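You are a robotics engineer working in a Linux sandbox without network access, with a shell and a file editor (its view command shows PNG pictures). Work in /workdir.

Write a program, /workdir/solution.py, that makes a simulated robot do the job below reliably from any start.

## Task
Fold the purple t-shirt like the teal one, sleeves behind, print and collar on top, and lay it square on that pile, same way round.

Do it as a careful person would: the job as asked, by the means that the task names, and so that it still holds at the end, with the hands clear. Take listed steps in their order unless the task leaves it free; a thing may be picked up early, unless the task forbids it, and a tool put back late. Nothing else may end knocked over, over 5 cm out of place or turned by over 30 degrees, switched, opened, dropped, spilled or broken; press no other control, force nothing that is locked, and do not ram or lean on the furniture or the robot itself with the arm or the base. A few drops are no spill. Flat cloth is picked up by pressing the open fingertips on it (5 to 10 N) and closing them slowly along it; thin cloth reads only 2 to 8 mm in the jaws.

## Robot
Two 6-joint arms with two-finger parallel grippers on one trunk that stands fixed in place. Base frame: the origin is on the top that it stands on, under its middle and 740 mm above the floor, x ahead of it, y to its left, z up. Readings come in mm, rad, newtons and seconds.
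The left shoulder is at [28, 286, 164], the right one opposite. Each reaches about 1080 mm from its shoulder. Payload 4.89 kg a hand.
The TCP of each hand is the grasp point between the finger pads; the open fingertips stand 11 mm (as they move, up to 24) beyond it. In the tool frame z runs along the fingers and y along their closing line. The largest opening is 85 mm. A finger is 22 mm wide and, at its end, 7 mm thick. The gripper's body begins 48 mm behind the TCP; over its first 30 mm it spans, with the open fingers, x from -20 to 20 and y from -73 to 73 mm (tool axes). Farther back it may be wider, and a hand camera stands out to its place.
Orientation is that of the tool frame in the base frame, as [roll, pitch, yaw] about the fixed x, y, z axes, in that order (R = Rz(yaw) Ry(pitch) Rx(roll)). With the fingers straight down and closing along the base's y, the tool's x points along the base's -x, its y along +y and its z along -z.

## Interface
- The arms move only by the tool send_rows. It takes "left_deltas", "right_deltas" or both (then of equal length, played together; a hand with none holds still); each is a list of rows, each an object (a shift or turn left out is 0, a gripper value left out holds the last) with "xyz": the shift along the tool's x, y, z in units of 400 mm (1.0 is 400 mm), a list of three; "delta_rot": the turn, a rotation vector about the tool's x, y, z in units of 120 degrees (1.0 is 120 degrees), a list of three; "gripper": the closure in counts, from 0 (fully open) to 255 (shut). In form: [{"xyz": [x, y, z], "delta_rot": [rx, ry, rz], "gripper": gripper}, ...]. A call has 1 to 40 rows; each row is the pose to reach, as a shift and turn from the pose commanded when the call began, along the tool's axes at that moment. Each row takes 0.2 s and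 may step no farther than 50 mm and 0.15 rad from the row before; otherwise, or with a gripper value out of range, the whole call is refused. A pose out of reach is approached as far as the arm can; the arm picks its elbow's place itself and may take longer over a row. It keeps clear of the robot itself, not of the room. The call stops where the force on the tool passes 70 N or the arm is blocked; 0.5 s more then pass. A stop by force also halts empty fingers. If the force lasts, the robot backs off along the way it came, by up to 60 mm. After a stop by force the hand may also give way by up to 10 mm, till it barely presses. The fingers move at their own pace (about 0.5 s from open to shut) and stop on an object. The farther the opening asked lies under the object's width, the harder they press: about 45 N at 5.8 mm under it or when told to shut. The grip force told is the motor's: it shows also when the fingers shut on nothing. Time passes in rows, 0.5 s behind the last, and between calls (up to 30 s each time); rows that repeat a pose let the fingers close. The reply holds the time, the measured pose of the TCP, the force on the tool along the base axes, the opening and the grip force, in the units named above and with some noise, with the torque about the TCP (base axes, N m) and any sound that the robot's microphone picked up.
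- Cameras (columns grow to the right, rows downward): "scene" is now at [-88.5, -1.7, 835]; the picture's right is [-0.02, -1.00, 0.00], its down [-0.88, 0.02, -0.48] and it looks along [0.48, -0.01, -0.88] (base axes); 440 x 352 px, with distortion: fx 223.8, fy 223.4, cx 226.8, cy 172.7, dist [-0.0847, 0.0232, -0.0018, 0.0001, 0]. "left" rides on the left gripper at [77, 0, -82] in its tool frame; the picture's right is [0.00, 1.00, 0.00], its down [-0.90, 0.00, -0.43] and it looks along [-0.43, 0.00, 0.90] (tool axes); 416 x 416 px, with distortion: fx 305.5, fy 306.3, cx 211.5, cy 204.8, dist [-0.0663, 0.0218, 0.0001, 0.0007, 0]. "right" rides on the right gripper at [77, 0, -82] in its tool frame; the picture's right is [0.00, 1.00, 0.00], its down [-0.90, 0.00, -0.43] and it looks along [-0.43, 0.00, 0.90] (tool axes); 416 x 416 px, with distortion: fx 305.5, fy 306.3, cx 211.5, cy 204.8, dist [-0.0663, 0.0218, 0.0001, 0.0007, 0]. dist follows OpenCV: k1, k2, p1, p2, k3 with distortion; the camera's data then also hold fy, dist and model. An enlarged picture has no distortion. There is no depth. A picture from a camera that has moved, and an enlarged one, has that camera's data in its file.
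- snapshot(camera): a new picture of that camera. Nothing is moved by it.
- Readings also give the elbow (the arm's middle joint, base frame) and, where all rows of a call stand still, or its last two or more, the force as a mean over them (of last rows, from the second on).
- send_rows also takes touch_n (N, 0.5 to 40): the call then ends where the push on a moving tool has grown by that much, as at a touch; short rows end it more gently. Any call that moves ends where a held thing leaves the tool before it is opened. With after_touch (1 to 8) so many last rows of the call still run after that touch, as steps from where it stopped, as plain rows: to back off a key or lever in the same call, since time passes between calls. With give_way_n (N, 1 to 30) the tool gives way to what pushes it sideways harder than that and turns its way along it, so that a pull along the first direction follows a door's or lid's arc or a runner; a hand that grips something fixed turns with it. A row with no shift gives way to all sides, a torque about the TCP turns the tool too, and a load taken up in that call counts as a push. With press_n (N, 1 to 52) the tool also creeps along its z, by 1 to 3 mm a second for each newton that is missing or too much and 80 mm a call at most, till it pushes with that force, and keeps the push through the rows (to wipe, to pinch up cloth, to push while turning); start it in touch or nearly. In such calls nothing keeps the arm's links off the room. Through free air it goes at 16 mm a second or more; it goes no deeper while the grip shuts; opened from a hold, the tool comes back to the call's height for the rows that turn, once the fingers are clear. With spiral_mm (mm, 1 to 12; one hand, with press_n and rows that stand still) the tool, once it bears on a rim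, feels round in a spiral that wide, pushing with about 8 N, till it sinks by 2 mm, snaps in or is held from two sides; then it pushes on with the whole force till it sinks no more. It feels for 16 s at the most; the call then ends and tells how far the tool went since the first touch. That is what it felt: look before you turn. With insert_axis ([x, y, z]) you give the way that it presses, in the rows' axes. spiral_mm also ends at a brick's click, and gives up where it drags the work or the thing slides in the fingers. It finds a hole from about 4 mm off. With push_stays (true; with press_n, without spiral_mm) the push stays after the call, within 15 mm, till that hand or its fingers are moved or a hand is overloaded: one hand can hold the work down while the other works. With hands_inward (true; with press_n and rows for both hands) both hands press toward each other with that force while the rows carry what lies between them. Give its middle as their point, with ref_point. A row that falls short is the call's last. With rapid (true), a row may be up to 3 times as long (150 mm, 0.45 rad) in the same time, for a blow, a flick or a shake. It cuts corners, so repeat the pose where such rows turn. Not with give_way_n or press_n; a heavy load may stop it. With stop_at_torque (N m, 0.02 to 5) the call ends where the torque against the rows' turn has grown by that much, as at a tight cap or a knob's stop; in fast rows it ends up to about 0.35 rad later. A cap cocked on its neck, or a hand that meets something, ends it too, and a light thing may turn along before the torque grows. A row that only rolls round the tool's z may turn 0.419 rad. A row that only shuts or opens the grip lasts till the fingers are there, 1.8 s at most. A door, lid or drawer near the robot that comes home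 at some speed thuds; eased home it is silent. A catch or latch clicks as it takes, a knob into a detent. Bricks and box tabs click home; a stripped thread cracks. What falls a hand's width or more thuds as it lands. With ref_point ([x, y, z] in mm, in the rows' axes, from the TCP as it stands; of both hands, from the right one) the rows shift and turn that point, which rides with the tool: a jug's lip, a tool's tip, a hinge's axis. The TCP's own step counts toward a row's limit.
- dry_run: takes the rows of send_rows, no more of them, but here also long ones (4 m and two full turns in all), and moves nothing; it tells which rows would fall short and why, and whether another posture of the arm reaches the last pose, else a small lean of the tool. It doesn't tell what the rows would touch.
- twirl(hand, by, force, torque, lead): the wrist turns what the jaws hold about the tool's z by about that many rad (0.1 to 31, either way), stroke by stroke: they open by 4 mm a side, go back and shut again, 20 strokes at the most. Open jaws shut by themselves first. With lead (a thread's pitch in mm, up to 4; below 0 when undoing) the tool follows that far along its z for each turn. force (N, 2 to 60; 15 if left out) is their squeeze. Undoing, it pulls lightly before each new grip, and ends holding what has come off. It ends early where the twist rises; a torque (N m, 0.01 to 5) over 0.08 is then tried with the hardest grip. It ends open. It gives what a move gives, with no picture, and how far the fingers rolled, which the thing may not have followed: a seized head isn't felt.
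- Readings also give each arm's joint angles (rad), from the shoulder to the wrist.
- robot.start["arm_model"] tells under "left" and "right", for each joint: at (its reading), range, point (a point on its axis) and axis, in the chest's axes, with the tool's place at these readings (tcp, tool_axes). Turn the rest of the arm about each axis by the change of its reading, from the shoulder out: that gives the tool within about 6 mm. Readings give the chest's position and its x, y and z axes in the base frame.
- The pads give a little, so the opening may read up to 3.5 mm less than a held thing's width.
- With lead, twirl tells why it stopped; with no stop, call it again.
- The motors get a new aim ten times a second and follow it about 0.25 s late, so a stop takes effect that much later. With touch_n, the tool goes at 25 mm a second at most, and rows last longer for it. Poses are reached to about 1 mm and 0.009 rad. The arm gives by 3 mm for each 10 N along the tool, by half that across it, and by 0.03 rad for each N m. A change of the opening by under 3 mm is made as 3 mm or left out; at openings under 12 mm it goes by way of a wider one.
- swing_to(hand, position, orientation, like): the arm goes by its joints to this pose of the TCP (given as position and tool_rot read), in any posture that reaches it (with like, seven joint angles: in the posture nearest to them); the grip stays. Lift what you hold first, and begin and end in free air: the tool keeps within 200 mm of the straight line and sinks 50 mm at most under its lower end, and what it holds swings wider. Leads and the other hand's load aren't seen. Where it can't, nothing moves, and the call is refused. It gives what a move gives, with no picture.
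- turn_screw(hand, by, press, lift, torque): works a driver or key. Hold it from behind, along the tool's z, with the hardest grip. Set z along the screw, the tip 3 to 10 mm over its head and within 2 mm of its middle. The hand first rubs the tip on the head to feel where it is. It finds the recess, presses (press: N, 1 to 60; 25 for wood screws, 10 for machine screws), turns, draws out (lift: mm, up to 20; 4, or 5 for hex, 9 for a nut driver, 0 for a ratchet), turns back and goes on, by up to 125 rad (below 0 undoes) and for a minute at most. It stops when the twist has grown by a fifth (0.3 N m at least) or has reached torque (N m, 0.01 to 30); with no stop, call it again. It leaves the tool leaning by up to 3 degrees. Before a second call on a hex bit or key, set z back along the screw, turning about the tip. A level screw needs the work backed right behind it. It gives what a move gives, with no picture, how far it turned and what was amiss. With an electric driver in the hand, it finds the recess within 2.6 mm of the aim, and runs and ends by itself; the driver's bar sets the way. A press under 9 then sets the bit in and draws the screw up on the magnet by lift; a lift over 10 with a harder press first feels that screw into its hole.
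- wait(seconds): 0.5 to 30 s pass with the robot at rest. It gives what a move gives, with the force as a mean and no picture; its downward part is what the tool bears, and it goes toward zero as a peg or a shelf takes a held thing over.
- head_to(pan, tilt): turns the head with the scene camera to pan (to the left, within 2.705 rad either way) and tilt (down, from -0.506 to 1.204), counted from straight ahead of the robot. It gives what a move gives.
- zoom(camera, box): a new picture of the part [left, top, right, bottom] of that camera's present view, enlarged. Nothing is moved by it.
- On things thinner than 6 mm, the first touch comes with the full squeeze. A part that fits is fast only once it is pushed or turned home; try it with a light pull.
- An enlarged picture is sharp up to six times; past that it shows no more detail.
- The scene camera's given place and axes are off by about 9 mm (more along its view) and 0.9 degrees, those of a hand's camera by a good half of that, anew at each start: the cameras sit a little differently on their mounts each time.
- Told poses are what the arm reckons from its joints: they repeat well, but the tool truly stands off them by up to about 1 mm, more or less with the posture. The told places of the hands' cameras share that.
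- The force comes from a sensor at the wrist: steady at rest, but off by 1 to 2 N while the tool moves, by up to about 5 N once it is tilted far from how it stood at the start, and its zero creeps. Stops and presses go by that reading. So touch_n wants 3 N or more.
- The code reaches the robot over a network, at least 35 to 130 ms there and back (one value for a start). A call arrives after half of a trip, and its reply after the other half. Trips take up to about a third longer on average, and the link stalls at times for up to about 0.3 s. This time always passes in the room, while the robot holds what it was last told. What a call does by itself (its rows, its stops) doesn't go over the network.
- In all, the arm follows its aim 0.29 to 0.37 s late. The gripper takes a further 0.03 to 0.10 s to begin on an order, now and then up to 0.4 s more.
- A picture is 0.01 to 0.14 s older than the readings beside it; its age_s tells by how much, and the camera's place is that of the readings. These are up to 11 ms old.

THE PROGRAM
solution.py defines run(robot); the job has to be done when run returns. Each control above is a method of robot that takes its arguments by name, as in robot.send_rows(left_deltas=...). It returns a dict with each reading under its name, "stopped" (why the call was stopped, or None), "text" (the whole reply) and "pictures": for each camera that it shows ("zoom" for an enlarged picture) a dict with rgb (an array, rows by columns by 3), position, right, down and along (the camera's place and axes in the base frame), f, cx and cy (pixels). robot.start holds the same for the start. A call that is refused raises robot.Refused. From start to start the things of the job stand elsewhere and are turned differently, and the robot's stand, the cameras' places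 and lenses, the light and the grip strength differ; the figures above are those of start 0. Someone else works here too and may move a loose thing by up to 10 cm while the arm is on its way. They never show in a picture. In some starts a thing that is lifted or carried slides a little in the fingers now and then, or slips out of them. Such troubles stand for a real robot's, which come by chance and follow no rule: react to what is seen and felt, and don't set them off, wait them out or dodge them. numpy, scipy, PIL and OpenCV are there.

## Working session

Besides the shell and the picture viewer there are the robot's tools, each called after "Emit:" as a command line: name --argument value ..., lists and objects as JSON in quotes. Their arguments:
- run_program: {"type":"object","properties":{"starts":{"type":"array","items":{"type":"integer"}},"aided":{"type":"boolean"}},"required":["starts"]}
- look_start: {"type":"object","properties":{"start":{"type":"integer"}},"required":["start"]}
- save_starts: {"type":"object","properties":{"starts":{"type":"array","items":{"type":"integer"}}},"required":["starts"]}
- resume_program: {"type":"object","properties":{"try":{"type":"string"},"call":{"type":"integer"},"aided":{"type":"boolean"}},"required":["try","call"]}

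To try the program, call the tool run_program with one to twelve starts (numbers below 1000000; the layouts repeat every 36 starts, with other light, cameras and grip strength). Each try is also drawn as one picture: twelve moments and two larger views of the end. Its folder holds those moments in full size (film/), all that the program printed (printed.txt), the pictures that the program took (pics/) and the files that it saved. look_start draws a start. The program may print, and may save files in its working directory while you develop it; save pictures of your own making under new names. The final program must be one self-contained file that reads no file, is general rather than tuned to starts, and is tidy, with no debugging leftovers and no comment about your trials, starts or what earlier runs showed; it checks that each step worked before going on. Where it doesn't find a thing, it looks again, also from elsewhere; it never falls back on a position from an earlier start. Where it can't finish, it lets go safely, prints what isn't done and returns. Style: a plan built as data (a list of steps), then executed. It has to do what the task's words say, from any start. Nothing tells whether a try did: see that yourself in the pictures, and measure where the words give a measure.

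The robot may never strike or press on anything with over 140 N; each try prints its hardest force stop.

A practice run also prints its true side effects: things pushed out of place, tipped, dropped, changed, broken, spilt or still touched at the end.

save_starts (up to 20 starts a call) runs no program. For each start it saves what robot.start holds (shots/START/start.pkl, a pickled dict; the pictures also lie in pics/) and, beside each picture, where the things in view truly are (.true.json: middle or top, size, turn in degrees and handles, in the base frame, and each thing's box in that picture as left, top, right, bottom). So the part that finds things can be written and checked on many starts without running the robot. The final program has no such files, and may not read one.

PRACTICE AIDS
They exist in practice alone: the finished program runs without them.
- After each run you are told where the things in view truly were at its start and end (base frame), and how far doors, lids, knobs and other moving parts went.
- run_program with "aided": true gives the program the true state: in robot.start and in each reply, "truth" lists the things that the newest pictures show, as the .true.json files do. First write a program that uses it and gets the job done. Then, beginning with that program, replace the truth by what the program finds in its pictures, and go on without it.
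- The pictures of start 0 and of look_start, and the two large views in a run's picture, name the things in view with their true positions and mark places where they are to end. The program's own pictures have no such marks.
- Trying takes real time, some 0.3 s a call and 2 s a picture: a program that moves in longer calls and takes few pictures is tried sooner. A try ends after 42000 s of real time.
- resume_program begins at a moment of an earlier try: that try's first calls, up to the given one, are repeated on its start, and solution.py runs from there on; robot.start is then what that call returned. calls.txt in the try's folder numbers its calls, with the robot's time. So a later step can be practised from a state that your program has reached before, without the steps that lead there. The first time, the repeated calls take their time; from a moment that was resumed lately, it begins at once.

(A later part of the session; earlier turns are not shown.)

```bash
cd /workdir && cat src/wrap.py exp/h2.py; cat tools/ed.py tools/seq.py tools/packs.py tools/kept.py; cat runs/026_start19/log.txt | head -150
```

```text
# ======== development wrapper ========
import pickle, time, traceback
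_out=open('log.txt','w')
def log(*a): print(*a,file=_out,flush=True)
SPY=[]; CAP=330
class Cap(Exception): pass
class Spy:
    def __init__(s,robot):
        SPY.append(s); s._r=robot; s.start=robot.start; s.Refused=robot.Refused; s.tag=''; s.kept=[]; s.t0=time.time(); s.last=robot.start; s.things={}; s.shirt=None; s.note(robot.start)
    def note(s,r):
        T=r.get('truth')
        if T:
            for t in (T['things'] if isinstance(T,dict) else T):
                s.things[t['name']]=t
                if 'purple' in t['name']: s.shirt=t
    def __getattr__(s,name):
        def call(**k):
            if s.last['clock']>CAP: raise Cap('time cap')
            r=getattr(s._r,name)(**k); s.note(r)
            if 'left_position' in r: s.last=r
            if name=='dry_run':
                if 'short' in r['text']: log('   dry:',r['text'][:210].replace('\n',' | '))
            elif name in('snapshot','zoom'):
                for c,p in r['pictures'].items():
                    s.kept.append(dict(cam=('z'+k['camera'] if name=='zoom' else c),tag=s.tag,pic=p,truth=s.shirt,things=dict(s.things),t=s.last['clock'],err=getattr(s,'job',None) and s.job.rig.error,
                        cmd={h:(np.array(s.last[h+'_position']),Rotation.from_euler('xyz',s.last[h+'_tool_rot'])) for h in HANDS}))
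            else:
                hs=[h for h in HANDS if h+'_deltas' in k]
                log(s.tag,name,len(k[hs[0]+'_deltas']) if hs else '','P' if 'press_n' in k else '','t',r['clock'],'real',round(time.time()-s.t0),r['stopped'] or '',*[f"{h[0]}{np.round(r[h+'_position']).astype(int).tolist()} w{r[h+'_width']}" for h in hs])
                if 'short' in r['text'][:400] or 'sound' in r['text'] or 'thud' in r['text']: log('      text:',[l[:200] for l in r['text'].split('\n') if 'short' in l or 'sound' in l or 'thud' in l])
            return r
        return call
    def save(s): pickle.dump(s.kept,open('kept.pkl','wb'))

STARTS={(348, -59): 0, (293, -31): 1, (257, -36): 2, (320, -118): 3, (370, -100): 4, (320, -120): 5, (305, -124): 6, (233, -93): 7, (359, -54): 8, (410, -144): 9, (338, -99): 10, (295, -89): 11, (270, -157): 12, (236, -50): 13, (430, -115): 14, (229, -34): 15, (245, 20): 16, (314, -7): 17, (121, 156): 18, (271, 21): 19, (369, -79): 20, (131, 156): 21, (340, -122): 22, (366, -104): 23, (387, -93): 24, (420, -76): 25, (260, 73): 26, (297, -31): 27, (302, 11): 28, (156, -90): 29, (246, -111): 30, (283, -53): 31, (179, -66): 32, (262, -8): 33, (286, -64): 34, (247, -79): 35}
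MOCK=False
_run=run
SETBACKS=6; CAP=480
def top_views(job):
    rig=job.rig; p=job.pile.frame; hand='left' if p.origin[1]>0 else 'right'; q=aim(0,QUARTER+0.3)
    for P in (at(p.origin,400)+vec(70,0),at(p.origin,400)+vec(150,-60*SIDE[hand])):
        if not rig.hindrances({hand:(P,q),OTHER[hand]:(vec(560,300*SIDE[OTHER[hand]],380),None)}):
            rig.move({hand:(P,q),OTHER[hand]:(vec(560,300*SIDE[OTHER[hand]],380),None)},opening=85,rest=1); rig.hand_view(hand); break
    rig.park()
def run(robot):
    spy=Spy(robot)
    def wrapped(f):
        def g(job):
            spy.job=job; spy.tag=f.__name__
            try: f(job)
            except Exception as e:
                log('!!',f.__name__,repr(e)); raise
            finally:
                if f.__name__=='check_pile':
                    spy.tag='top'
                    with suppress(Trouble): top_views(job)
                spy.save()
            if f.__name__ in('survey','lay_face_down'): log('site',job.edge,job.pile.frame.origin.round(),round(job.pile.frame.angle,2),job.site.origin,round(job.site.angle,2))
        return g
    lp=Job.sight_collar
    def sight_collar(job,frame,expected):
        r=lp(job,frame,expected); log('COLLAR',round(expected),round(r),'x',frame.point(0,r)[0].round(),'edge',job.edge); return r
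    Job.sight_collar=sight_collar
    pu=pick_up
    def pick(*a,**k):
        h=pu(*a,**k); log('WAYS',[(w.hand[0],w.style,np.round(w.rotation.apply([1,0,0])[:2],1).tolist(),np.round(w.rotation.apply(UP)[:2],2).tolist(),round(w.cost,1)) for w in h.ways]); return h
    globals()['pick_up']=pick
    W={s.action:wrapped(s.action) for s in PLAN}
    PLAN[:]=[s._replace(action=W[s.action],back_to=[W[b] for b in s.back_to]) for s in PLAN]
    try: _run(spy)
    except Exception as e: print(repr(e)); log(traceback.format_exc())
    spy.save()
def sub(f,a,b,n=1):
    p='/workdir/src/p/'+f; s=open(p).read(); assert s.count(a)>=1,(f,a[:60]); open(p,'w').write(s.replace(a,b) if n==0 else s.replace(a,b,n))
def cut(f,a,b,new):
    p='/workdir/src/p/'+f; s=open(p).read(); i=s.index(a); j=s.index(b,i) if b else len(s); open(p,'w').write(s[:i]+new+s[j:])
import sys,pickle,numpy as np,cv2
# seq.py RUN starts tmax cols W [tmin]: all hand pictures and the close scene pictures up to tmax
run,starts,tmax,cols,W=sys.argv[1],sys.argv[2].split(','),float(sys.argv[3]),int(sys.argv[4]),int(sys.argv[5]); tmin=float(sys.argv[6]) if len(sys.argv)>6 else 10
only=sys.argv[7] if len(sys.argv)>7 else ''
ims=[]
for n in starts:
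    K=pickle.load(open(f'/workdir/runs/{run}_start{n}/kept.pkl','rb'))
    for i,e in enumerate(K):
        if not tmin<=e['t']<=tmax or e['tag'] in('calibrate','survey'): continue
        if e['cam']=='zscene' and i+1<len(K) and K[i+1]['cam']=='zscene' and K[i+1]['tag']==e['tag'] and K[i+1]['t']==e['t']: continue
        if only=='s' and (e['cam']!='zscene' or e['tag'] in('fold_left','fold_right')): continue
        im=(255*(e['pic']['rgb'][...,::-1]/255.)**0.75).astype(np.uint8); s=min(W/im.shape[1],W*0.85/im.shape[0]); im=cv2.resize(im,None,fx=s,fy=s,interpolation=cv2.INTER_AREA)
        c=np.zeros((int(W*0.85),W,3),np.uint8); c[:im.shape[0],:im.shape[1]]=im[:c.shape[0],:W]; cv2.putText(c,f"{n} {e['tag']} {e['cam'][0]} t{e['t']:.0f}",(4,14),0,0.45,(0,255,255),1); ims.append(c)
    while len(ims)%cols: ims.append(np.zeros_like(ims[0]))
cv2.imwrite('/workdir/view/b.png',np.vstack([np.hstack(ims[i:i+cols]) for i in range(0,len(ims),cols)]))
import sys; sys.path.insert(0,'/workdir/tools')
from ortho import *
# packs.py RUN starts: packet before stacking (mirrored, as if turned over) above the result
A=[];B=[]; c=0.95
for n in sys.argv[2].split(','):
    K=kept(f'{sys.argv[1]}_start{n}')
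    L=[k for k in K if k['tag']=='check_packet']
    if not L: continue
    k=L[-1]; v=view(k); o=P['Outline'](v,v.colour('purple'),12,'s')
    ang=float([l for l in open(f'/workdir/runs/{sys.argv[1]}_start{n}/log.txt') if l.startswith('site')][-1].split()[-1])
    f,w,d=o.box(ang); u,vv=f.local(o.rim)
    e=(abs(u)<65)&(vv<0); sl,off=np.polyfit(u[e],vv[e],1)
    st=np.arange(-85,75,10.); lo,hi=P['rim_span'](o,f,st); ms,mo=np.polyfit(st,(lo+hi)/2,1)
    im=ortho(k,f,12,half=(125,140),cell=c)[:,::-1].copy(); h,ww=im.shape[:2]
    cv2.rectangle(im,(int(ww/2-94.5/c),int(h/2-114.5/c)),(int(ww/2+94.5/c),int(h/2+114.5/c)),(255,255,0),1)
    cv2.putText(im,f"{n} {w:.0f}x{d:.0f} skew {np.degrees(np.arctan(sl)+np.arctan(ms)):.1f}",(3,16),0,0.5,(255,255,0),1); A.append(im)
    k=K[-1]; T=[t for kk in K for name,t in kk['things'].items() if 'teal' in name]
    F=P['Frame'](np.array(T[-1]['centre']),np.radians(T[-1]['yaw']+90)) if T else P['find_pile'](view([k for k in K if k['tag']=='survey'][-1])).frame
    im=ortho(k,F,58,half=(125,140),cell=c)
    cv2.rectangle(im,(int(ww/2-94.5/c),int(h/2-114.5/c)),(int(ww/2+94.5/c),int(h/2+114.5/c)),(255,255,0),1)
    t=k['truth']
    if t:
        C=np.array([F.local(np.array(q)) for q in t['corners']])
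        for u,v in list(C)+[F.local(np.array(t['neck']))]: cv2.circle(im,(int(ww/2-u/c),int(h/2-v/c)),3,(0,255,0),-1)
        print(n,'u',C[:,0].min().round(),C[:,0].max().round(),'v',C[:,1].min().round(),'neck',np.round(F.local(np.array(t['neck']))),'top',t['top_z'],'hem',[np.round(F.local(np.array(q))).astype(int).tolist() for q in t['own_corners'][:2]])
    B.append(im)
m=int(sys.argv[3]) if len(sys.argv)>3 else 6
A+=[A[0]*0]*(-len(A)%m); B+=[B[0]*0]*(-len(B)%m)
cv2.imwrite('/workdir/view/b.png',np.vstack([np.hstack(X[i:i+m]) for i in range(0,len(A),m) for X in (A,B)])[...,::-1])
import sys,pickle,numpy as np,cv2
k=pickle.load(open(f'/workdir/runs/{sys.argv[1]}/kept.pkl','rb'))
tags=sys.argv[2].split(','); cols=int(sys.argv[3]) if len(sys.argv)>3 else 3; W=int(sys.argv[4]) if len(sys.argv)>4 else 520
ims=[]
for e in k:
    if e['tag'] in tags or tags==['all']:
        im=e['pic']['rgb'][...,::-1].copy(); s=min(W/im.shape[1],W*0.8/im.shape[0]); im=cv2.resize(im,None,fx=s,fy=s,interpolation=cv2.INTER_AREA)
        c=np.zeros((int(W*0.8),W,3),np.uint8); c[:im.shape[0],:im.shape[1]]=im[:c.shape[0],:W]; cv2.putText(c,f"{e['tag']} {e['cam']} t{e['t']}",(4,14),0,0.45,(0,255,255),1); ims.append(c)
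while len(ims)%cols: ims.append(np.zeros_like(ims[0]))
cv2.imwrite('/workdir/view/b.png',np.vstack([np.hstack(ims[i:i+cols]) for i in range(0,len(ims),cols)]))
calibrate head_to   t 1.1 real 1 
calibrate send_rows 13  t 4.6 real 5  l[430, 200, 170] w0.0 r[430, -200, 170] w0.0
calibrate send_rows 6  t 6.7 real 8  l[220, 130, 170] w0.0 r[220, -130, 170] w0.0
survey send_rows 11  t 9.8 real 13  l[560, 169, 380] w0.0 r[560, -170, 380] w0.0
site 500.0 [294. 344.   0.] 2.86 [ 88. -48.   0.] -0.14
hang_up send_rows 9  t 13.2 real 18  l[480, 495, 300] w85.2 r[254, -20, 370] w85.2
hang_up send_rows 4  t 14.9 real 20  l[480, 494, 300] w85.2 r[255, 80, 370] w85.2
hang_up send_rows 7  t 17.4 real 22  r[333, 112, 69] w45.2
hang_up send_rows 3  t 19.8 real 31  r[333, 113, 28] w45.2
hang_up send_rows 6 P t 27.1 real 211  r[334, 113, 26] w3.6
WAYS [('r', None, [-1.0, 0.2], [0.0, 0.0], np.float64(-0.2))]
hang_up send_rows 14  t 30.9 real 289  r[372, -62, 617] w3.6
take_sleeves send_rows 22  t 36.1 real 382  l[376, 160, 313] w85.2 r[371, -60, 620] w3.6
take_sleeves send_rows 5  t 37.9 real 417  l[471, 134, 312] w85.2 r[371, -60, 620] w3.6
take_sleeves send_rows 5  t 39.8 real 446  l[546, 71, 313] w85.2 r[371, -60, 620] w3.6
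take_sleeves send_rows 5  t 41.7 real 475  l[479, 35, 173] w76.4
take_sleeves send_rows 3  t 43.1 real 499  l[416, -27, 173] w76.4
take_sleeves send_rows 1  t 48.9 real 609  l[416, -27, 173] w4.0
lay_out send_rows 13  t 52.2 real 667  l[618, 152, 379] w4.0 r[620, -291, 380] w3.6
lay_out send_rows 18  t 56.6 real 737  l[175, 125, 79] w4.0 r[176, -265, 79] w3.6
lay_out send_rows 4  t 58.6 real 757  l[174, 125, 169] w49.6 r[176, -264, 169] w50.4
check_hem send_rows 11  t 61.5 real 760  l[560, 170, 379] w49.6 r[561, -169, 380] w50.4
lay_face_down send_rows 8  t 64.8 real 765  l[414, 61, 70] w35.6 r[438, -211, 70] w36.4
lay_face_down send_rows 3  t 67.2 real 777  l[414, 61, 28] w35.6 r[438, -211, 29] w36.4
lay_face_down send_rows 6 P t 70.4 real 826  l[414, 61, 26] w3.6 r[439, -211, 26] w2.4
WAYS [('l', 0.0, [-0.1, 1.0], [0.0, 0.0], np.float64(-0.6)), ('r', 0.0, [0.1, -1.0], [0.0, 0.0], np.float64(-0.3))]
lay_face_down send_rows 20  t 75.2 real 907  l[649, 14, 463] w3.6 r[610, -263, 464] w2.4
lay_face_down send_rows 21  t 80.2 real 993  l[129, 92, 33] w3.6 r[91, -189, 35] w2.4
lay_face_down send_rows 4  t 82.0 real 1018  l[130, 92, 116] w31.6 r[92, -189, 120] w32.4
site 500.0 [294. 344.   0.] 2.86 [ 88. -48.   0.] -0.14
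check_face send_rows 12  t 85.2 real 1027  l[561, 170, 379] w31.6 r[560, -170, 380] w32.4
fold_left send_rows 12  t 89.3 real 1034  l[116, 101, 70] w31.6 r[400, 130, 72] w32.4
fold_left send_rows 3  t 91.8 real 1052  l[116, 101, 27] w31.6 r[403, 130, 28] w32.4
fold_left send_rows 6 P t 99.0 real 1181  l[116, 100, 27] w6.0 r[404, 130, 27] w6.8
WAYS [('l', (0.5, 15), [-1.0, 0.1], [0.0, 0.0], np.float64(-0.2)), ('r', (0.5, 15), [-1.0, 0.1], [0.0, 0.0], np.float64(-0.3))]
fold_left send_rows 8  t 100.7 real 1211  l[106, 32, 64] w2.4 r[376, -30, 107] w3.6
fold_left send_rows 3  t 101.7 real 1226  l[106, 32, 64] w2.4 r[371, -66, 93] w3.6
fold_left send_rows 2  t 102.6 real 1241  l[106, 32, 64] w2.4 r[367, -92, 70] w3.6
!! fold_left Trouble('a move fell short (out of reach)')
fold_left send_rows 4  t 104.4 real 1256  l[106, 32, 155] w40.8 r[366, -92, 161] w40.4
check_spread send_rows 12  t 107.5 real 1258  l[560, 169, 381] w40.4 r[560, -169, 380] w40.4
!! check_spread Trouble('the shirt does not lie spread out')
!! check_hem Trouble('the hem does not lie flat')
hang_up send_rows 9  t 110.8 real 1263  l[259, -54, 370] w85.2 r[479, -495, 300] w84.8
hang_up send_rows 4  t 112.6 real 1266  l[259, -154, 369] w85.2 r[480, -495, 300] w84.8
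hang_up send_rows 9  t 115.4 real 1268  l[116, 50, 69] w45.2
hang_up send_rows 3  t 117.8 real 1283  l[116, 49, 28] w45.6
hang_up send_rows 6 P t 120.8 real 1318  l[117, 48, 28] w4.0
WAYS [('l', None, [-1.0, 0.0], [0.0, 0.0], np.float64(-0.1))]
hang_up send_rows 15  t 124.5 real 1360  l[370, 60, 618] w3.6
take_sleeves send_rows 22  t 129.7 real 1412  l[370, 60, 618] w3.6 r[377, -160, 313] w84.8
take_sleeves send_rows 5  t 131.7 real 1432  l[370, 60, 618] w3.6 r[471, -135, 312] w84.8
take_sleeves send_rows 5  t 133.5 real 1454  l[370, 60, 618] w3.6 r[546, -71, 312] w84.8
take_sleeves send_rows 30  t 140.4 real 1567  l[369, 60, 617] w3.6 r[377, -159, 313] w84.8
take_sleeves send_rows 5  t 142.3 real 1596  l[369, 60, 617] w3.6 r[471, -134, 312] w84.8
take_sleeves send_rows 5  t 144.1 real 1623  l[369, 60, 617] w3.6 r[546, -71, 312] w84.8
take_sleeves send_rows 16  t 148.2 real 1685  l[370, 60, 621] w3.6 r[376, -159, 312] w84.8
take_sleeves send_rows 5  t 150.1 real 1711  l[370, 60, 620] w3.6 r[471, -134, 312] w84.8
take_sleeves send_rows 5  t 151.9 real 1736  l[370, 60, 620] w3.6 r[546, -71, 312] w84.8
take_sleeves send_rows 21  t 157.0 real 1799  l[370, 60, 620] w3.6 r[376, -159, 312] w84.8
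take_sleeves send_rows 5  t 158.8 real 1820  l[370, 60, 620] w3.6 r[472, -134, 312] w84.8
take_sleeves send_rows 5  t 160.7 real 1843  l[370, 60, 620] w3.6 r[546, -71, 312] w84.8
take_sleeves send_rows 30  t 167.6 real 1934  l[370, 60, 620] w3.6 r[377, -159, 312] w84.8
take_sleeves send_rows 5  t 169.4 real 1959  l[370, 60, 620] w3.6 r[472, -135, 312] w84.8
take_sleeves send_rows 5  t 171.3 real 1984  l[370, 60, 620] w3.6 r[546, -70, 312] w84.8
take_sleeves send_rows 16  t 175.3 real 2039  l[371, 60, 620] w3.6 r[376, -159, 312] w84.8
take_sleeves send_rows 5  t 177.2 real 2063  l[371, 60, 620] w3.6 r[471, -134, 312] w84.8
take_sleeves send_rows 5  t 179.1 real 2089  l[371, 60, 620] w3.6 r[546, -71, 312] w84.8
take_sleeves send_rows 36  t 187.2 real 2183  l[371, 60, 621] w3.6 r[376, -159, 312] w84.8
take_sleeves send_rows 5  t 189.0 real 2201  l[371, 60, 621] w3.6 r[471, -134, 312] w84.8
take_sleeves send_rows 5  t 190.9 real 2218  l[371, 60, 621] w3.6 r[546, -70, 312] w84.8
take_sleeves send_rows 8  t 193.3 real 2240  r[358, -38, 190] w76.0
take_sleeves send_rows 4  t 195.0 real 2256  r[341, 68, 179] w76.0
take_sleeves send_rows 1  t 197.7 real 2289  r[341, 68, 179] w2.0
lay_out send_rows 15  t 201.5 real 2341  l[619, 147, 379] w3.6 r[619, -287, 378] w2.0
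lay_out send_rows 18  t 205.9 real 2390  l[175, 128, 80] w3.6 r[175, -266, 79] w2.0
lay_out send_rows 4  t 207.8 real 2407  l[175, 127, 170] w50.4 r[175, -265, 168] w49.6
check_hem send_rows 11  t 210.8 real 2411  l[561, 170, 380] w50.4 r[560, -169, 378] w49.6
!! check_hem Trouble('the hem does not lie flat')
hang_up send_rows 9  t 213.9 real 2415  l[481, 495, 302] w85.2 r[192, -112, 369] w85.2
hang_up send_rows 4  t 215.6 real 2417  l[482, 495, 302] w85.2 r[192, -11, 368] w85.2
hang_up send_rows 19  t 220.5 real 2422  r[324, 38, 68] w45.2
hang_up send_rows 3  t 222.9 real 2428  r[324, 38, 26] w45.2
hang_up send_rows 6 P t 230.2 real 2507  r[325, 38, 26] w3.6
WAYS [('r', None, [0.8, -0.6], [0.0, 0.0], np.float64(-0.1))]
hang_up send_rows 20  t 235.0 real 2543  r[368, -63, 617] w2.8
take_sleeves send_rows 22  t 240.2 real 2582  l[376, 161, 314] w85.2 r[369, -60, 620] w2.8
take_sleeves send_rows 5  t 242.0 real 2595  l[472, 136, 313] w85.2 r[370, -60, 620] w2.8
take_sleeves send_rows 5  t 244.0 real 2611  l[546, 72, 313] w85.2 r[370, -60, 620] w2.8
take_sleeves send_rows 30  t 250.9 real 2656  l[377, 161, 313] w85.2 r[370, -60, 620] w2.8
take_sleeves send_rows 5  t 252.7 real 2670  l[472, 135, 313] w85.2 r[370, -60, 620] w2.8
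take_sleeves send_rows 5  t 254.6 real 2682  l[546, 72, 313] w85.2 r[370, -60, 621] w2.8
take_sleeves send_rows 20  t 259.5 real 2714  l[377, 161, 313] w85.2 r[369, -60, 620] w2.8
take_sleeves send_rows 5  t 261.3 real 2728  l[472, 136, 313] w85.2 r[370, -60, 620] w2.8
take_sleeves send_rows 5  t 263.2 real 2742  l[546, 72, 313] w85.2 r[370, -60, 620] w2.8
take_sleeves send_rows 30  t 270.1 real 2789  l[377, 160, 313] w85.2 r[370, -60, 620] w2.8
take_sleeves send_rows 5  t 271.9 real 2803  l[471, 136, 313] w85.2 r[370, -60, 620] w2.8
take_sleeves send_rows 5  t 273.8 real 2816  l[546, 72, 313] w85.2 r[370, -60, 620] w2.8
take_sleeves send_rows 40  t 282.6 real 2876  l[377, 160, 313] w85.2 r[370, -60, 620] w2.8
take_sleeves send_rows 1  t 283.6 real 2882  l[377, 160, 313] w85.2 r[370, -60, 620] w2.8
take_sleeves send_rows 5  t 285.4 real 2894  l[472, 136, 313] w85.2 r[370, -60, 620] w2.8
take_sleeves send_rows 5  t 287.3 real 2906  l[546, 72, 313] w85.2 r[370, -60, 620] w2.8
take_sleeves send_rows 8  t 289.7 real 2921  l[383, -18, 110] w76.4
take_sleeves send_rows 2  t 291.0 real 2930  l[382, -82, 136] w76.4
take_sleeves send_rows 1  t 293.7 real 2951  l[382, -82, 136] w2.4
lay_out send_rows 17  t 298.1 real 2986  l[619, 170, 380] w2.4 r[618, -310, 380] w2.8
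lay_out send_rows 19  t 302.6 real 3074  l[175, 128, 79] w2.4 r[175, -267, 80] w2.8
lay_out send_rows 4  t 304.8 real 3131  l[175, 127, 169] w49.6 r[174, -266, 170] w49.6
check_hem send_rows 12  t 308.0 real 3140  l[561, 170, 380] w49.6 r[560, -171, 380] w49.6
!! check_hem Trouble('the hem does not lie flat')
hang_up send_rows 10  t 311.2 real 3146  l[209, 0, 370] w85.2 r[479, -496, 302] w85.2
hang_up send_rows 4  t 313.0 real 3148  l[208, -99, 369] w85.2 r[479, -496, 302] w85.2
hang_up send_rows 19  t 317.8 real 3153  l[329, -65, 68] w45.2
hang_up send_rows 3  t 320.2 real 3174  l[329, -66, 27] w45.2
hang_up send_rows 6 P t 322.8 real 3255  l[329, -66, 26] w3.6
WAYS [('l', None, [0.8, 0.5], [0.0, 0.0], np.float64(-0.1))]
hang_up send_rows 21  t 327.9 real 3356  l[370, 61, 617] w3.2
take_sleeves send_rows 22  t 333.1 real 3487  l[370, 61, 618] w3.2 r[377, -161, 313] w85.2
take_sleeves send_rows 5  t 335.0 real 3524  l[370, 61, 618] w3.2 r[471, -136, 313] w85.2
take_sleeves send_rows 5  t 336.9 real 3559  l[370, 62, 618] w3.2 r[546, -72, 313] w85.2
take_sleeves send_rows 16  t 340.9 real 3623  l[370, 61, 618] w3.2 r[376, -161, 313] w85.2
take_sleeves send_rows 5  t 342.8 real 3644  l[370, 61, 618] w3.2 r[472, -136, 313] w85.2
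take_sleeves send_rows 5  t 344.7 real 3665  l[370, 61, 618] w3.2 r[546, -72, 313] w85.2
take_sleeves send_rows 35  t 352.6 real 3743  l[370, 61, 618] w3.6 r[376, -160, 312] w85.2
take_sleeves send_rows 5  t 354.4 real 3757  l[370, 61, 618] w3.6 r[471, -136, 313] w85.2
take_sleeves send_rows 5  t 356.3 real 3772  l[370, 61, 618] w3.6 r[546, -72, 313] w85.2
take_sleeves send_rows 16  t 360.4 real 3810  l[370, 61, 617] w3.6 r[376, -161, 313] w85.2
take_sleeves send_rows 5  t 362.3 real 3829  l[370, 61, 618] w3.6 r[471, -136, 312] w85.2
take_sleeves send_rows 5  t 364.1 real 3846  l[370, 61, 618] w3.6 r[546, -72, 313] w85.2
take_sleeves send_rows 21  t 369.2 real 3898  l[370, 61, 617] w3.2 r[376, -160, 313] w85.2
take_sleeves send_rows 5  t 371.1 real 3912  l[370, 61, 617] w3.2 r[471, -136, 313] w85.2
take_sleeves send_rows 5  t 372.9 real 3926  l[370, 60, 620] w3.2 r[546, -72, 312] w85.2
take_sleeves send_rows 30  t 379.8 real 3982  l[370, 60, 620] w3.2 r[376, -161, 313] w85.2
take_sleeves send_rows 5  t 381.7 real 4000  l[370, 60, 620] w3.2 r[471, -136, 312] w85.2
take_sleeves send_rows 5  t 383.5 real 4017  l[370, 60, 620] w3.2 r[545, -72, 312] w85.2
take_sleeves send_rows 16  t 387.6 real 4048  l[370, 60, 620] w3.2 r[376, -161, 313] w85.2
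take_sleeves send_rows 5  t 389.4 real 4063  l[370, 60, 620] w3.2 r[470, -136, 312] w85.2
take_sleeves send_rows 5  t 391.3 real 4076  l[370, 60, 620] w3.2 r[546, -72, 312] w85.2
take_sleeves send_rows 24  t 397.0 real 4117  l[370, 60, 620] w3.2 r[376, -160, 313] w85.2
take_sleeves send_rows 5  t 398.8 real 4130  l[370, 60, 620] w3.2 r[471, -136, 312] w85.2
take_sleeves send_rows 5  t 400.8 real 4145  l[370, 60, 620] w3.2 r[546, -72, 312] w85.2
take_sleeves send_rows 5  t 402.7 real 4161  r[483, -58, 163] w76.4
take_sleeves send_rows 3  t 404.2 real 4174  r[419, 2, 164] w76.4
take_sleeves send_rows 1  t 405.9 real 4192  r[419, 2, 164] w2.0
lay_out send_rows 14  t 409.5 real 4226  l[619, 158, 380] w3.2 r[618, -298, 379] w2.0
lay_out send_rows 18  t 413.9 real 4264  l[175, 124, 79] w3.2 r[175, -267, 79] w2.0
lay_out send_rows 4  t 415.8 real 4275  l[175, 125, 169] w50.0 r[174, -266, 168] w50.0
check_hem send_rows 11  t 418.9 real 4277  l[560, 170, 380] w50.0 r[560, -170, 379] w50.0
!! check_hem Trouble('the hem does not lie flat')
hang_up send_rows 9  t 422.1 real 4282  l[479, 495, 300] w85.2 r[244, -112, 369] w85.2
```

```bash
cd /workdir && ls runs/026_start19/ && grep -n "" runs/026_start19/calls.txt | sed -n 60,90p | cut -c1-260; sed -n 150,175p runs/026_start19/log.txt; ls exp tools; cat exp/g3.py
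```

```text
calls.txt
film
film.png
kept.pkl
log.txt
pics
printed.txt
solution.py
60:60 99.0 s send_rows
61:61 100.7 s send_rows
62:62 101.7 s send_rows
63:63 102.6 s send_rows
64:64 104.4 s send_rows
65:65 107.5 s send_rows
66:66 107.6 s zoom
67:67 107.7 s zoom
68:68 107.8 s zoom
69:69 107.9 s zoom
70:70 108.0 s zoom
71:71 108.2 s zoom
72:72 110.8 s send_rows
73:73 110.9 s snapshot
74:74 112.6 s send_rows
75:75 112.6 s snapshot
76:76 112.8 s dry_run
77:77 115.4 s send_rows
78:78 117.8 s send_rows
79:79 120.8 s send_rows
80:80 124.5 s send_rows
81:81 129.7 s send_rows
82:82 129.8 s snapshot
83:83 131.7 s send_rows
84:84 131.7 s snapshot
85:85 133.5 s send_rows
86:86 133.6 s snapshot
87:87 140.4 s send_rows
88:88 140.5 s snapshot
89:89 142.3 s send_rows
90:90 142.3 s snapshot
hang_up send_rows 9  t 422.1 real 4282  l[479, 495, 300] w85.2 r[244, -112, 369] w85.2
hang_up send_rows 4  t 423.8 real 4284  l[480, 495, 300] w85.2 r[243, -12, 369] w85.2
hang_up send_rows 9  t 426.7 real 4287  r[408, -207, 69] w45.2
hang_up send_rows 3  t 429.1 real 4295  r[408, -207, 27] w45.2
hang_up send_rows 6 P t 436.3 real 4365  r[409, -206, 27] w3.2
WAYS [('r', None, [-1.0, -0.0], [0.0, 0.0], np.float64(-0.7))]
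hang_up send_rows 14  t 439.8 real 4390  r[368, -60, 618] w2.4
take_sleeves send_rows 22  t 445.0 real 4425  l[377, 159, 313] w85.2 r[370, -60, 620] w2.4
take_sleeves send_rows 5  t 446.9 real 4439  l[471, 135, 313] w85.2 r[370, -60, 620] w2.4
take_sleeves send_rows 5  t 448.9 real 4454  l[546, 71, 313] w85.2 r[370, -60, 620] w2.4
take_sleeves send_rows 8  t 451.4 real 4471  l[318, 42, 147] w76.0
take_sleeves send_rows 3  t 452.8 real 4482  l[315, -48, 146] w76.0
take_sleeves send_rows 1  t 455.2 real 4501  l[316, -48, 146] w2.4
lay_out send_rows 15  t 459.0 real 4537  l[619, 165, 379] w2.4 r[617, -304, 377] w2.8
lay_out send_rows 19  t 463.6 real 4574  l[175, 125, 79] w2.4 r[173, -264, 79] w2.4
lay_out send_rows 4  t 465.5 real 4585  l[175, 124, 169] w49.6 r[173, -264, 169] w49.6
check_hem send_rows 11  t 468.5 real 4587  l[560, 170, 380] w49.6 r[559, -169, 378] w49.6
lay_face_down send_rows 8  t 471.8 real 4591  l[426, 60, 70] w35.6 r[416, -213, 70] w35.6
lay_face_down send_rows 3  t 474.2 real 4600  l[426, 59, 29] w35.6 r[420, -214, 28] w35.6
lay_face_down send_rows 6 P t 481.6 real 4662  l[427, 60, 26] w2.0 r[421, -214, 26] w2.8
WAYS [('l', 0.0, [0.0, 1.0], [0.0, 0.0], np.float64(-0.5)), ('r', 0.0, [-0.0, -1.0], [0.0, 0.0], np.float64(-0.4))]
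!! lay_face_down Cap('time cap')
Traceback (most recent call last):
  File "solution.py", line 1388, in run
    try: _run(spy)
         ~~~~^^^^^
exp:
e1.py
e2.py
e3.py
e4.py
e5.py
e6.py
f1.py
f2.py
g1.py
g2.py
g3.py
g4.py
h1.py
h2.py
head.py

tools:
arm.py
bias.py
chk.py
crease.py
cuff.py
cuff2.py
cuffs.py
ed.py
ends.py
flat.py
geo.py
hang.py
hang2.py
hang3.py
hang4.py
hang5.py
kept.py
lay.py
mk.sh
mock.py
mockall.sh
ortho.py
packs.py
pics.py
seq.py
sheet.py
sites.py
spread.py
stages.py
strip.py
tuck.py

MOCK=False
PILES={0:(256,260,77),1:(305,244,109),2:(125,217,106),3:(292,219,121),4:(259,283,76),5:(287,246,102),6:(216,180,69),7:(222,130,80),8:(283,285,70),9:(240,256,79),10:(286,277,112),11:(265,300,70),12:(207,218,71),13:(197,220,97),14:(314,315,70),15:(200,218,85),16:(303,352,116),17:(319,313,105),18:(269,-278,-121),19:(294,344,73),20:(421,305,89),21:(250,-232,-107),22:(285,262,77),23:(273,276,104),24:(307,328,100),25:(299,276,82),26:(297,379,60),27:(326,311,113),28:(250,330,70),29:(241,245,91),30:(208,208,61),31:(302,304,106),32:(40,216,93),33:(324,418,88),34:(318,381,82),35:(230,201,74)}
EDGE=[550,562,448,486,634,546,484,460,630,564,610,570,444,462,620,390,508,512,648,504,600,646,605,586,546,600,494,564,484,405,505,540,350,490,564,510]
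WHICH=[2,7,12,13,15,32,6,28,26,16,0,21,18]
class Found(Exception): pass
def run(robot):
    global CAP; CAP=1e9
    spy=Spy(robot); job=Job(spy); spy.job=job; rig=job.rig; G=globals()
    rig.park(); job.follow_pile=lambda:None
    st={}; rr=rig.hindrances; wp=Hold.waypoints
    def waypoints(s): st['h']=s; return wp(s)
    Hold.waypoints=waypoints
    def hindrances(*w):
        st['n']+=1; r=rr(*w); h=st['h']
        d=' '.join(f"{y.hand[0]} {y.style} cam{np.round(y.rotation.apply([1,0,0]),1)[:2]} z{np.round(y.rotation.apply(UP),2)[:2]} c{y.cost:.1f} lean {max((leaned(y.hand,*q[y.hand])*q[y.hand][1].inv()).magnitude() for q in w):.2f}" for y in h.ways)
        if r: log('   dry: no',r,d); return r
        raise Found(f"try {st['n']} {d}")
    rig.hindrances=hindrances
    for n in WHICH:
        x,y,a=PILES[n]; job.edge=EDGE[n]; job.pile=Pile(Frame(vec(x,y),np.radians(a+90)),180,220)
        S=job.site=choose_site(job.edge,job.pile); job.side={h:SIDE[h]*int(np.sign(S.u[1])) for h in HANDS}
        away=S.v[0]>0; dr=max(S.point(0,436)[0]-job.edge+20,0)
        H=Frame(vec(min(job.edge-42,470) if away else 290,np.clip(S.point(0,200)[1],-70,70)),np.pi if away else 0.)
        job.hem=H,{s:H.point(152*s,0) for s in (1,-1)}
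        class O: rim=np.array([S.point(0,436)])
        job.outline=O
        G['find_cuff']=lambda o,f,s,e:(s*200,min(305,(job.edge-16-S.point(200*s,0)[0])/S.v[0]) if away else 305)
        G['find_packet']=lambda o,a:(Frame(S.point(0,206-dr),S.angle),0.)
        log('== layout',n,S.origin[:2],round(S.angle,2))
        for name in ('lay_face_down','fold_left','fold_right','fold_hem','stack'):
            w=90 if name=='fold_hem' else 152
            job.body=Body(S,{s:S.point(w*s,0) for s in (1,-1)},None); st['n']=0
            try: getattr(job,name)()
            except (Found,Trouble) as e: log('RESULT',name,e)
```

```bash
cd /workdir && python3 tools/seq.py 026 19 480 5 340 50 s && echo ok
```

```text
ok
```

View /workdir/view/b.png

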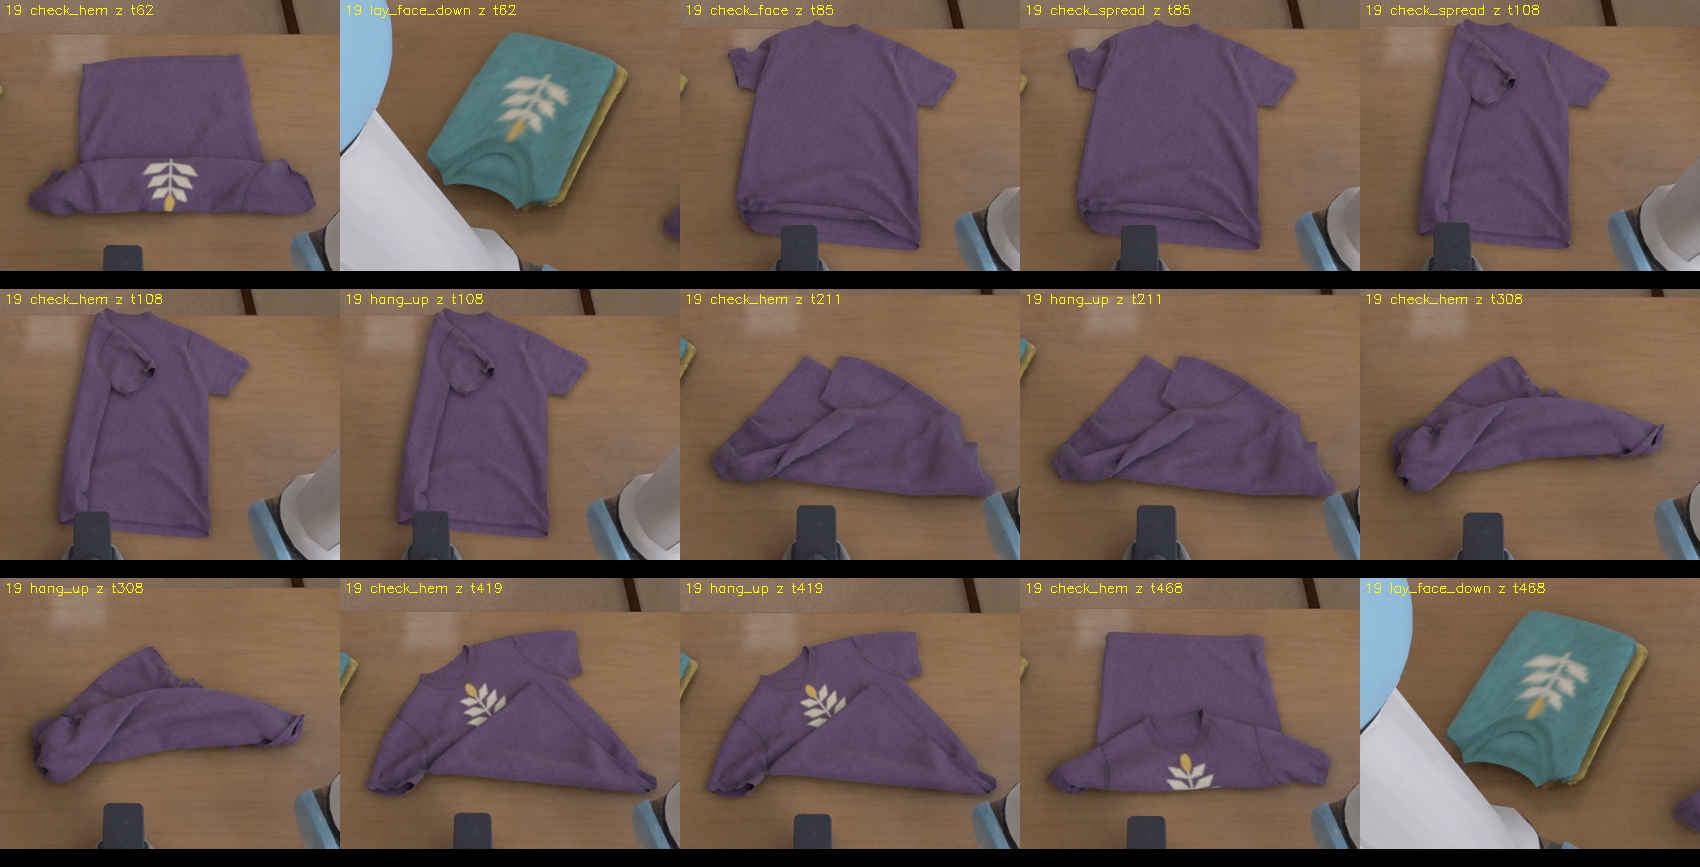

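```bash
cd /workdir && python3 tools/seq.py 026 18,21,11,8 480 6 300 80 s && grep -h "WAYS\|site\|COLLAR\|^fold_hem\|^stack" runs/026_start18/log.txt runs/026_start21/log.txt
```

```text
site 648.0 [ 265. -273.    0.] -0.53 [592.  88.   0.] 3.0
WAYS [('l', None, [1.0, 0.2], [0.0, 0.0], np.float64(-0.1))]
WAYS [('l', 0.0, [-0.1, 1.0], [0.0, 0.0], np.float64(-0.5)), ('r', 0.0, [0.1, -1.0], [0.0, 0.0], np.float64(-0.6))]
site 648.0 [ 265. -273.    0.] -0.53 [592.  88.   0.] 3.0
WAYS [('l', (0.5, 15), [-1.0, 0.2], [0.0, 0.0], np.float64(-0.8)), ('r', (0.5, 15), [-1.0, 0.2], [0.0, 0.0], np.float64(-0.4))]
WAYS [('l', (0.5, 15), [-1.0, 0.2], [0.0, 0.0], np.float64(-0.7)), ('r', (0.25, 15), [-1.0, 0.2], [0.0, 0.0], np.float64(0.2))]
fold_hem send_rows 8  t 173.3 real 2003  l[592, 146, 74] w40.0 r[586, 14, 75] w40.3
fold_hem send_rows 3  t 175.7 real 2016  l[592, 146, 31] w40.0 r[586, 14, 33] w40.3
fold_hem send_rows 6 P t 183.2 real 2167  l[593, 146, 29] w6.4 r[587, 14, 28] w2.4
WAYS [('l', (0.0, 10), [0.1, 1.0], [0.0, 0.0], np.float64(0.7)), ('r', (0.5, 10), [-0.1, -1.0], [0.0, 0.0], np.float64(-0.6))]
fold_hem send_rows 16  t 187.2 real 2233  l[214, 203, 44] w5.1 r[184, 73, 42] w2.4
fold_hem send_rows 4  t 188.9 real 2256  l[214, 204, 127] w24.0 r[157, 76, 125] w24.3
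stack send_rows 10  t 195.8 real 2266  l[377, 190, 79] w46.1 r[372, 62, 80] w46.4
stack send_rows 3  t 198.2 real 2290  l[379, 190, 37] w46.1 r[373, 62, 39] w46.4
stack send_rows 6 P t 206.3 real 2489  l[379, 190, 35] w8.3 r[373, 61, 33] w7.7
WAYS [('l', (66, 0, 0.6, 0.6), [0.1, 1.0], [-0.01, -0.13], np.float64(0.1)), ('r', (66, 0, 0.3, 0.3), [-0.1, -1.0], [-0.02, -0.26], np.float64(1.1))]
stack send_rows 9  t 208.9 real 2526  l[280, 199, 338] w7.2 r[271, 71, 346] w6.7
stack send_rows 16  t 213.2 real 2579  l[414, -281, 332] w6.7 r[355, -395, 339] w6.7
stack send_rows 16  t 217.1 real 2639  l[214, -163, 81] w6.7 r[153, -274, 82] w6.7
stack send_rows 4  t 218.9 real 2660  l[187, -147, 164] w28.0 r[140, -264, 165] w28.0
site 652.0 [ 246. -229.    0.] -0.28 [600.  88.   0.] 2.93
WAYS [('l', None, [1.0, 0.2], [0.0, 0.0], np.float64(-0.1))]
WAYS [('l', 0.0, [-0.0, 1.0], [0.0, 0.0], np.float64(-0.5)), ('r', 0.0, [0.0, -1.0], [0.0, 0.0], np.float64(-0.6))]
site 652.0 [ 246. -229.    0.] -0.28 [600.  88.   0.] 2.93
WAYS [('l', (0.5, 15), [-1.0, 0.2], [0.0, 0.0], np.float64(-0.8)), ('r', (0.5, 15), [-1.0, 0.2], [0.0, 0.0], np.float64(-0.4))]
WAYS [('l', (0.5, 15), [-1.0, 0.2], [0.0, 0.0], np.float64(-0.7)), ('r', (0.25, 15), [-1.0, 0.2], [0.0, 0.0], np.float64(0.3))]
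fold_hem send_rows 8  t 145.7 real 1816  l[608, 145, 73] w40.5 r[587, 16, 73] w40.5
fold_hem send_rows 3  t 148.1 real 1836  l[608, 145, 31] w40.5 r[587, 15, 31] w40.5
fold_hem send_rows 6 P t 150.8 real 1893  l[608, 145, 29] w4.5 r[587, 15, 29] w3.5
WAYS [('l', (0.0, 10), [0.2, 1.0], [0.0, 0.0], np.float64(0.8)), ('r', (0.5, 10), [-0.2, -1.0], [0.0, 0.0], np.float64(-0.6))]
fold_hem send_rows 16  t 154.7 real 1969  l[229, 226, 44] w4.5 r[191, 101, 43] w3.5
fold_hem send_rows 4  t 156.4 real 1998  l[230, 225, 128] w24.5 r[165, 106, 126] w23.5
stack send_rows 10  t 168.0 real 2016  l[398, 194, 78] w46.5 r[372, 69, 80] w46.8
stack send_rows 3  t 170.4 real 2044  l[398, 194, 36] w46.5 r[373, 69, 38] w46.8
stack send_rows 6 P t 178.3 real 2256  l[399, 194, 34] w6.5 r[373, 68, 34] w7.5
WAYS [('l', (66, 0, 0.3, 0.3), [0.2, 1.0], [0.0, 0.0], np.float64(0.2)), ('r', (66, 0, 0.0, 0.0), [-0.2, -1.0], [-0.02, -0.13], np.float64(1.8))]
stack send_rows 9  t 180.8 real 2306  l[300, 212, 343] w4.8 r[274, 88, 342] w7.2
stack send_rows 14  t 184.7 real 2368  l[396, -204, 331] w4.8 r[368, -329, 333] w6.8
stack send_rows 16  t 188.6 real 2433  l[169, -140, 82] w4.8 r[144, -264, 82] w6.8
stack send_rows 4  t 190.7 real 2469  l[153, -135, 165] w27.5 r[144, -264, 166] w28.0
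```

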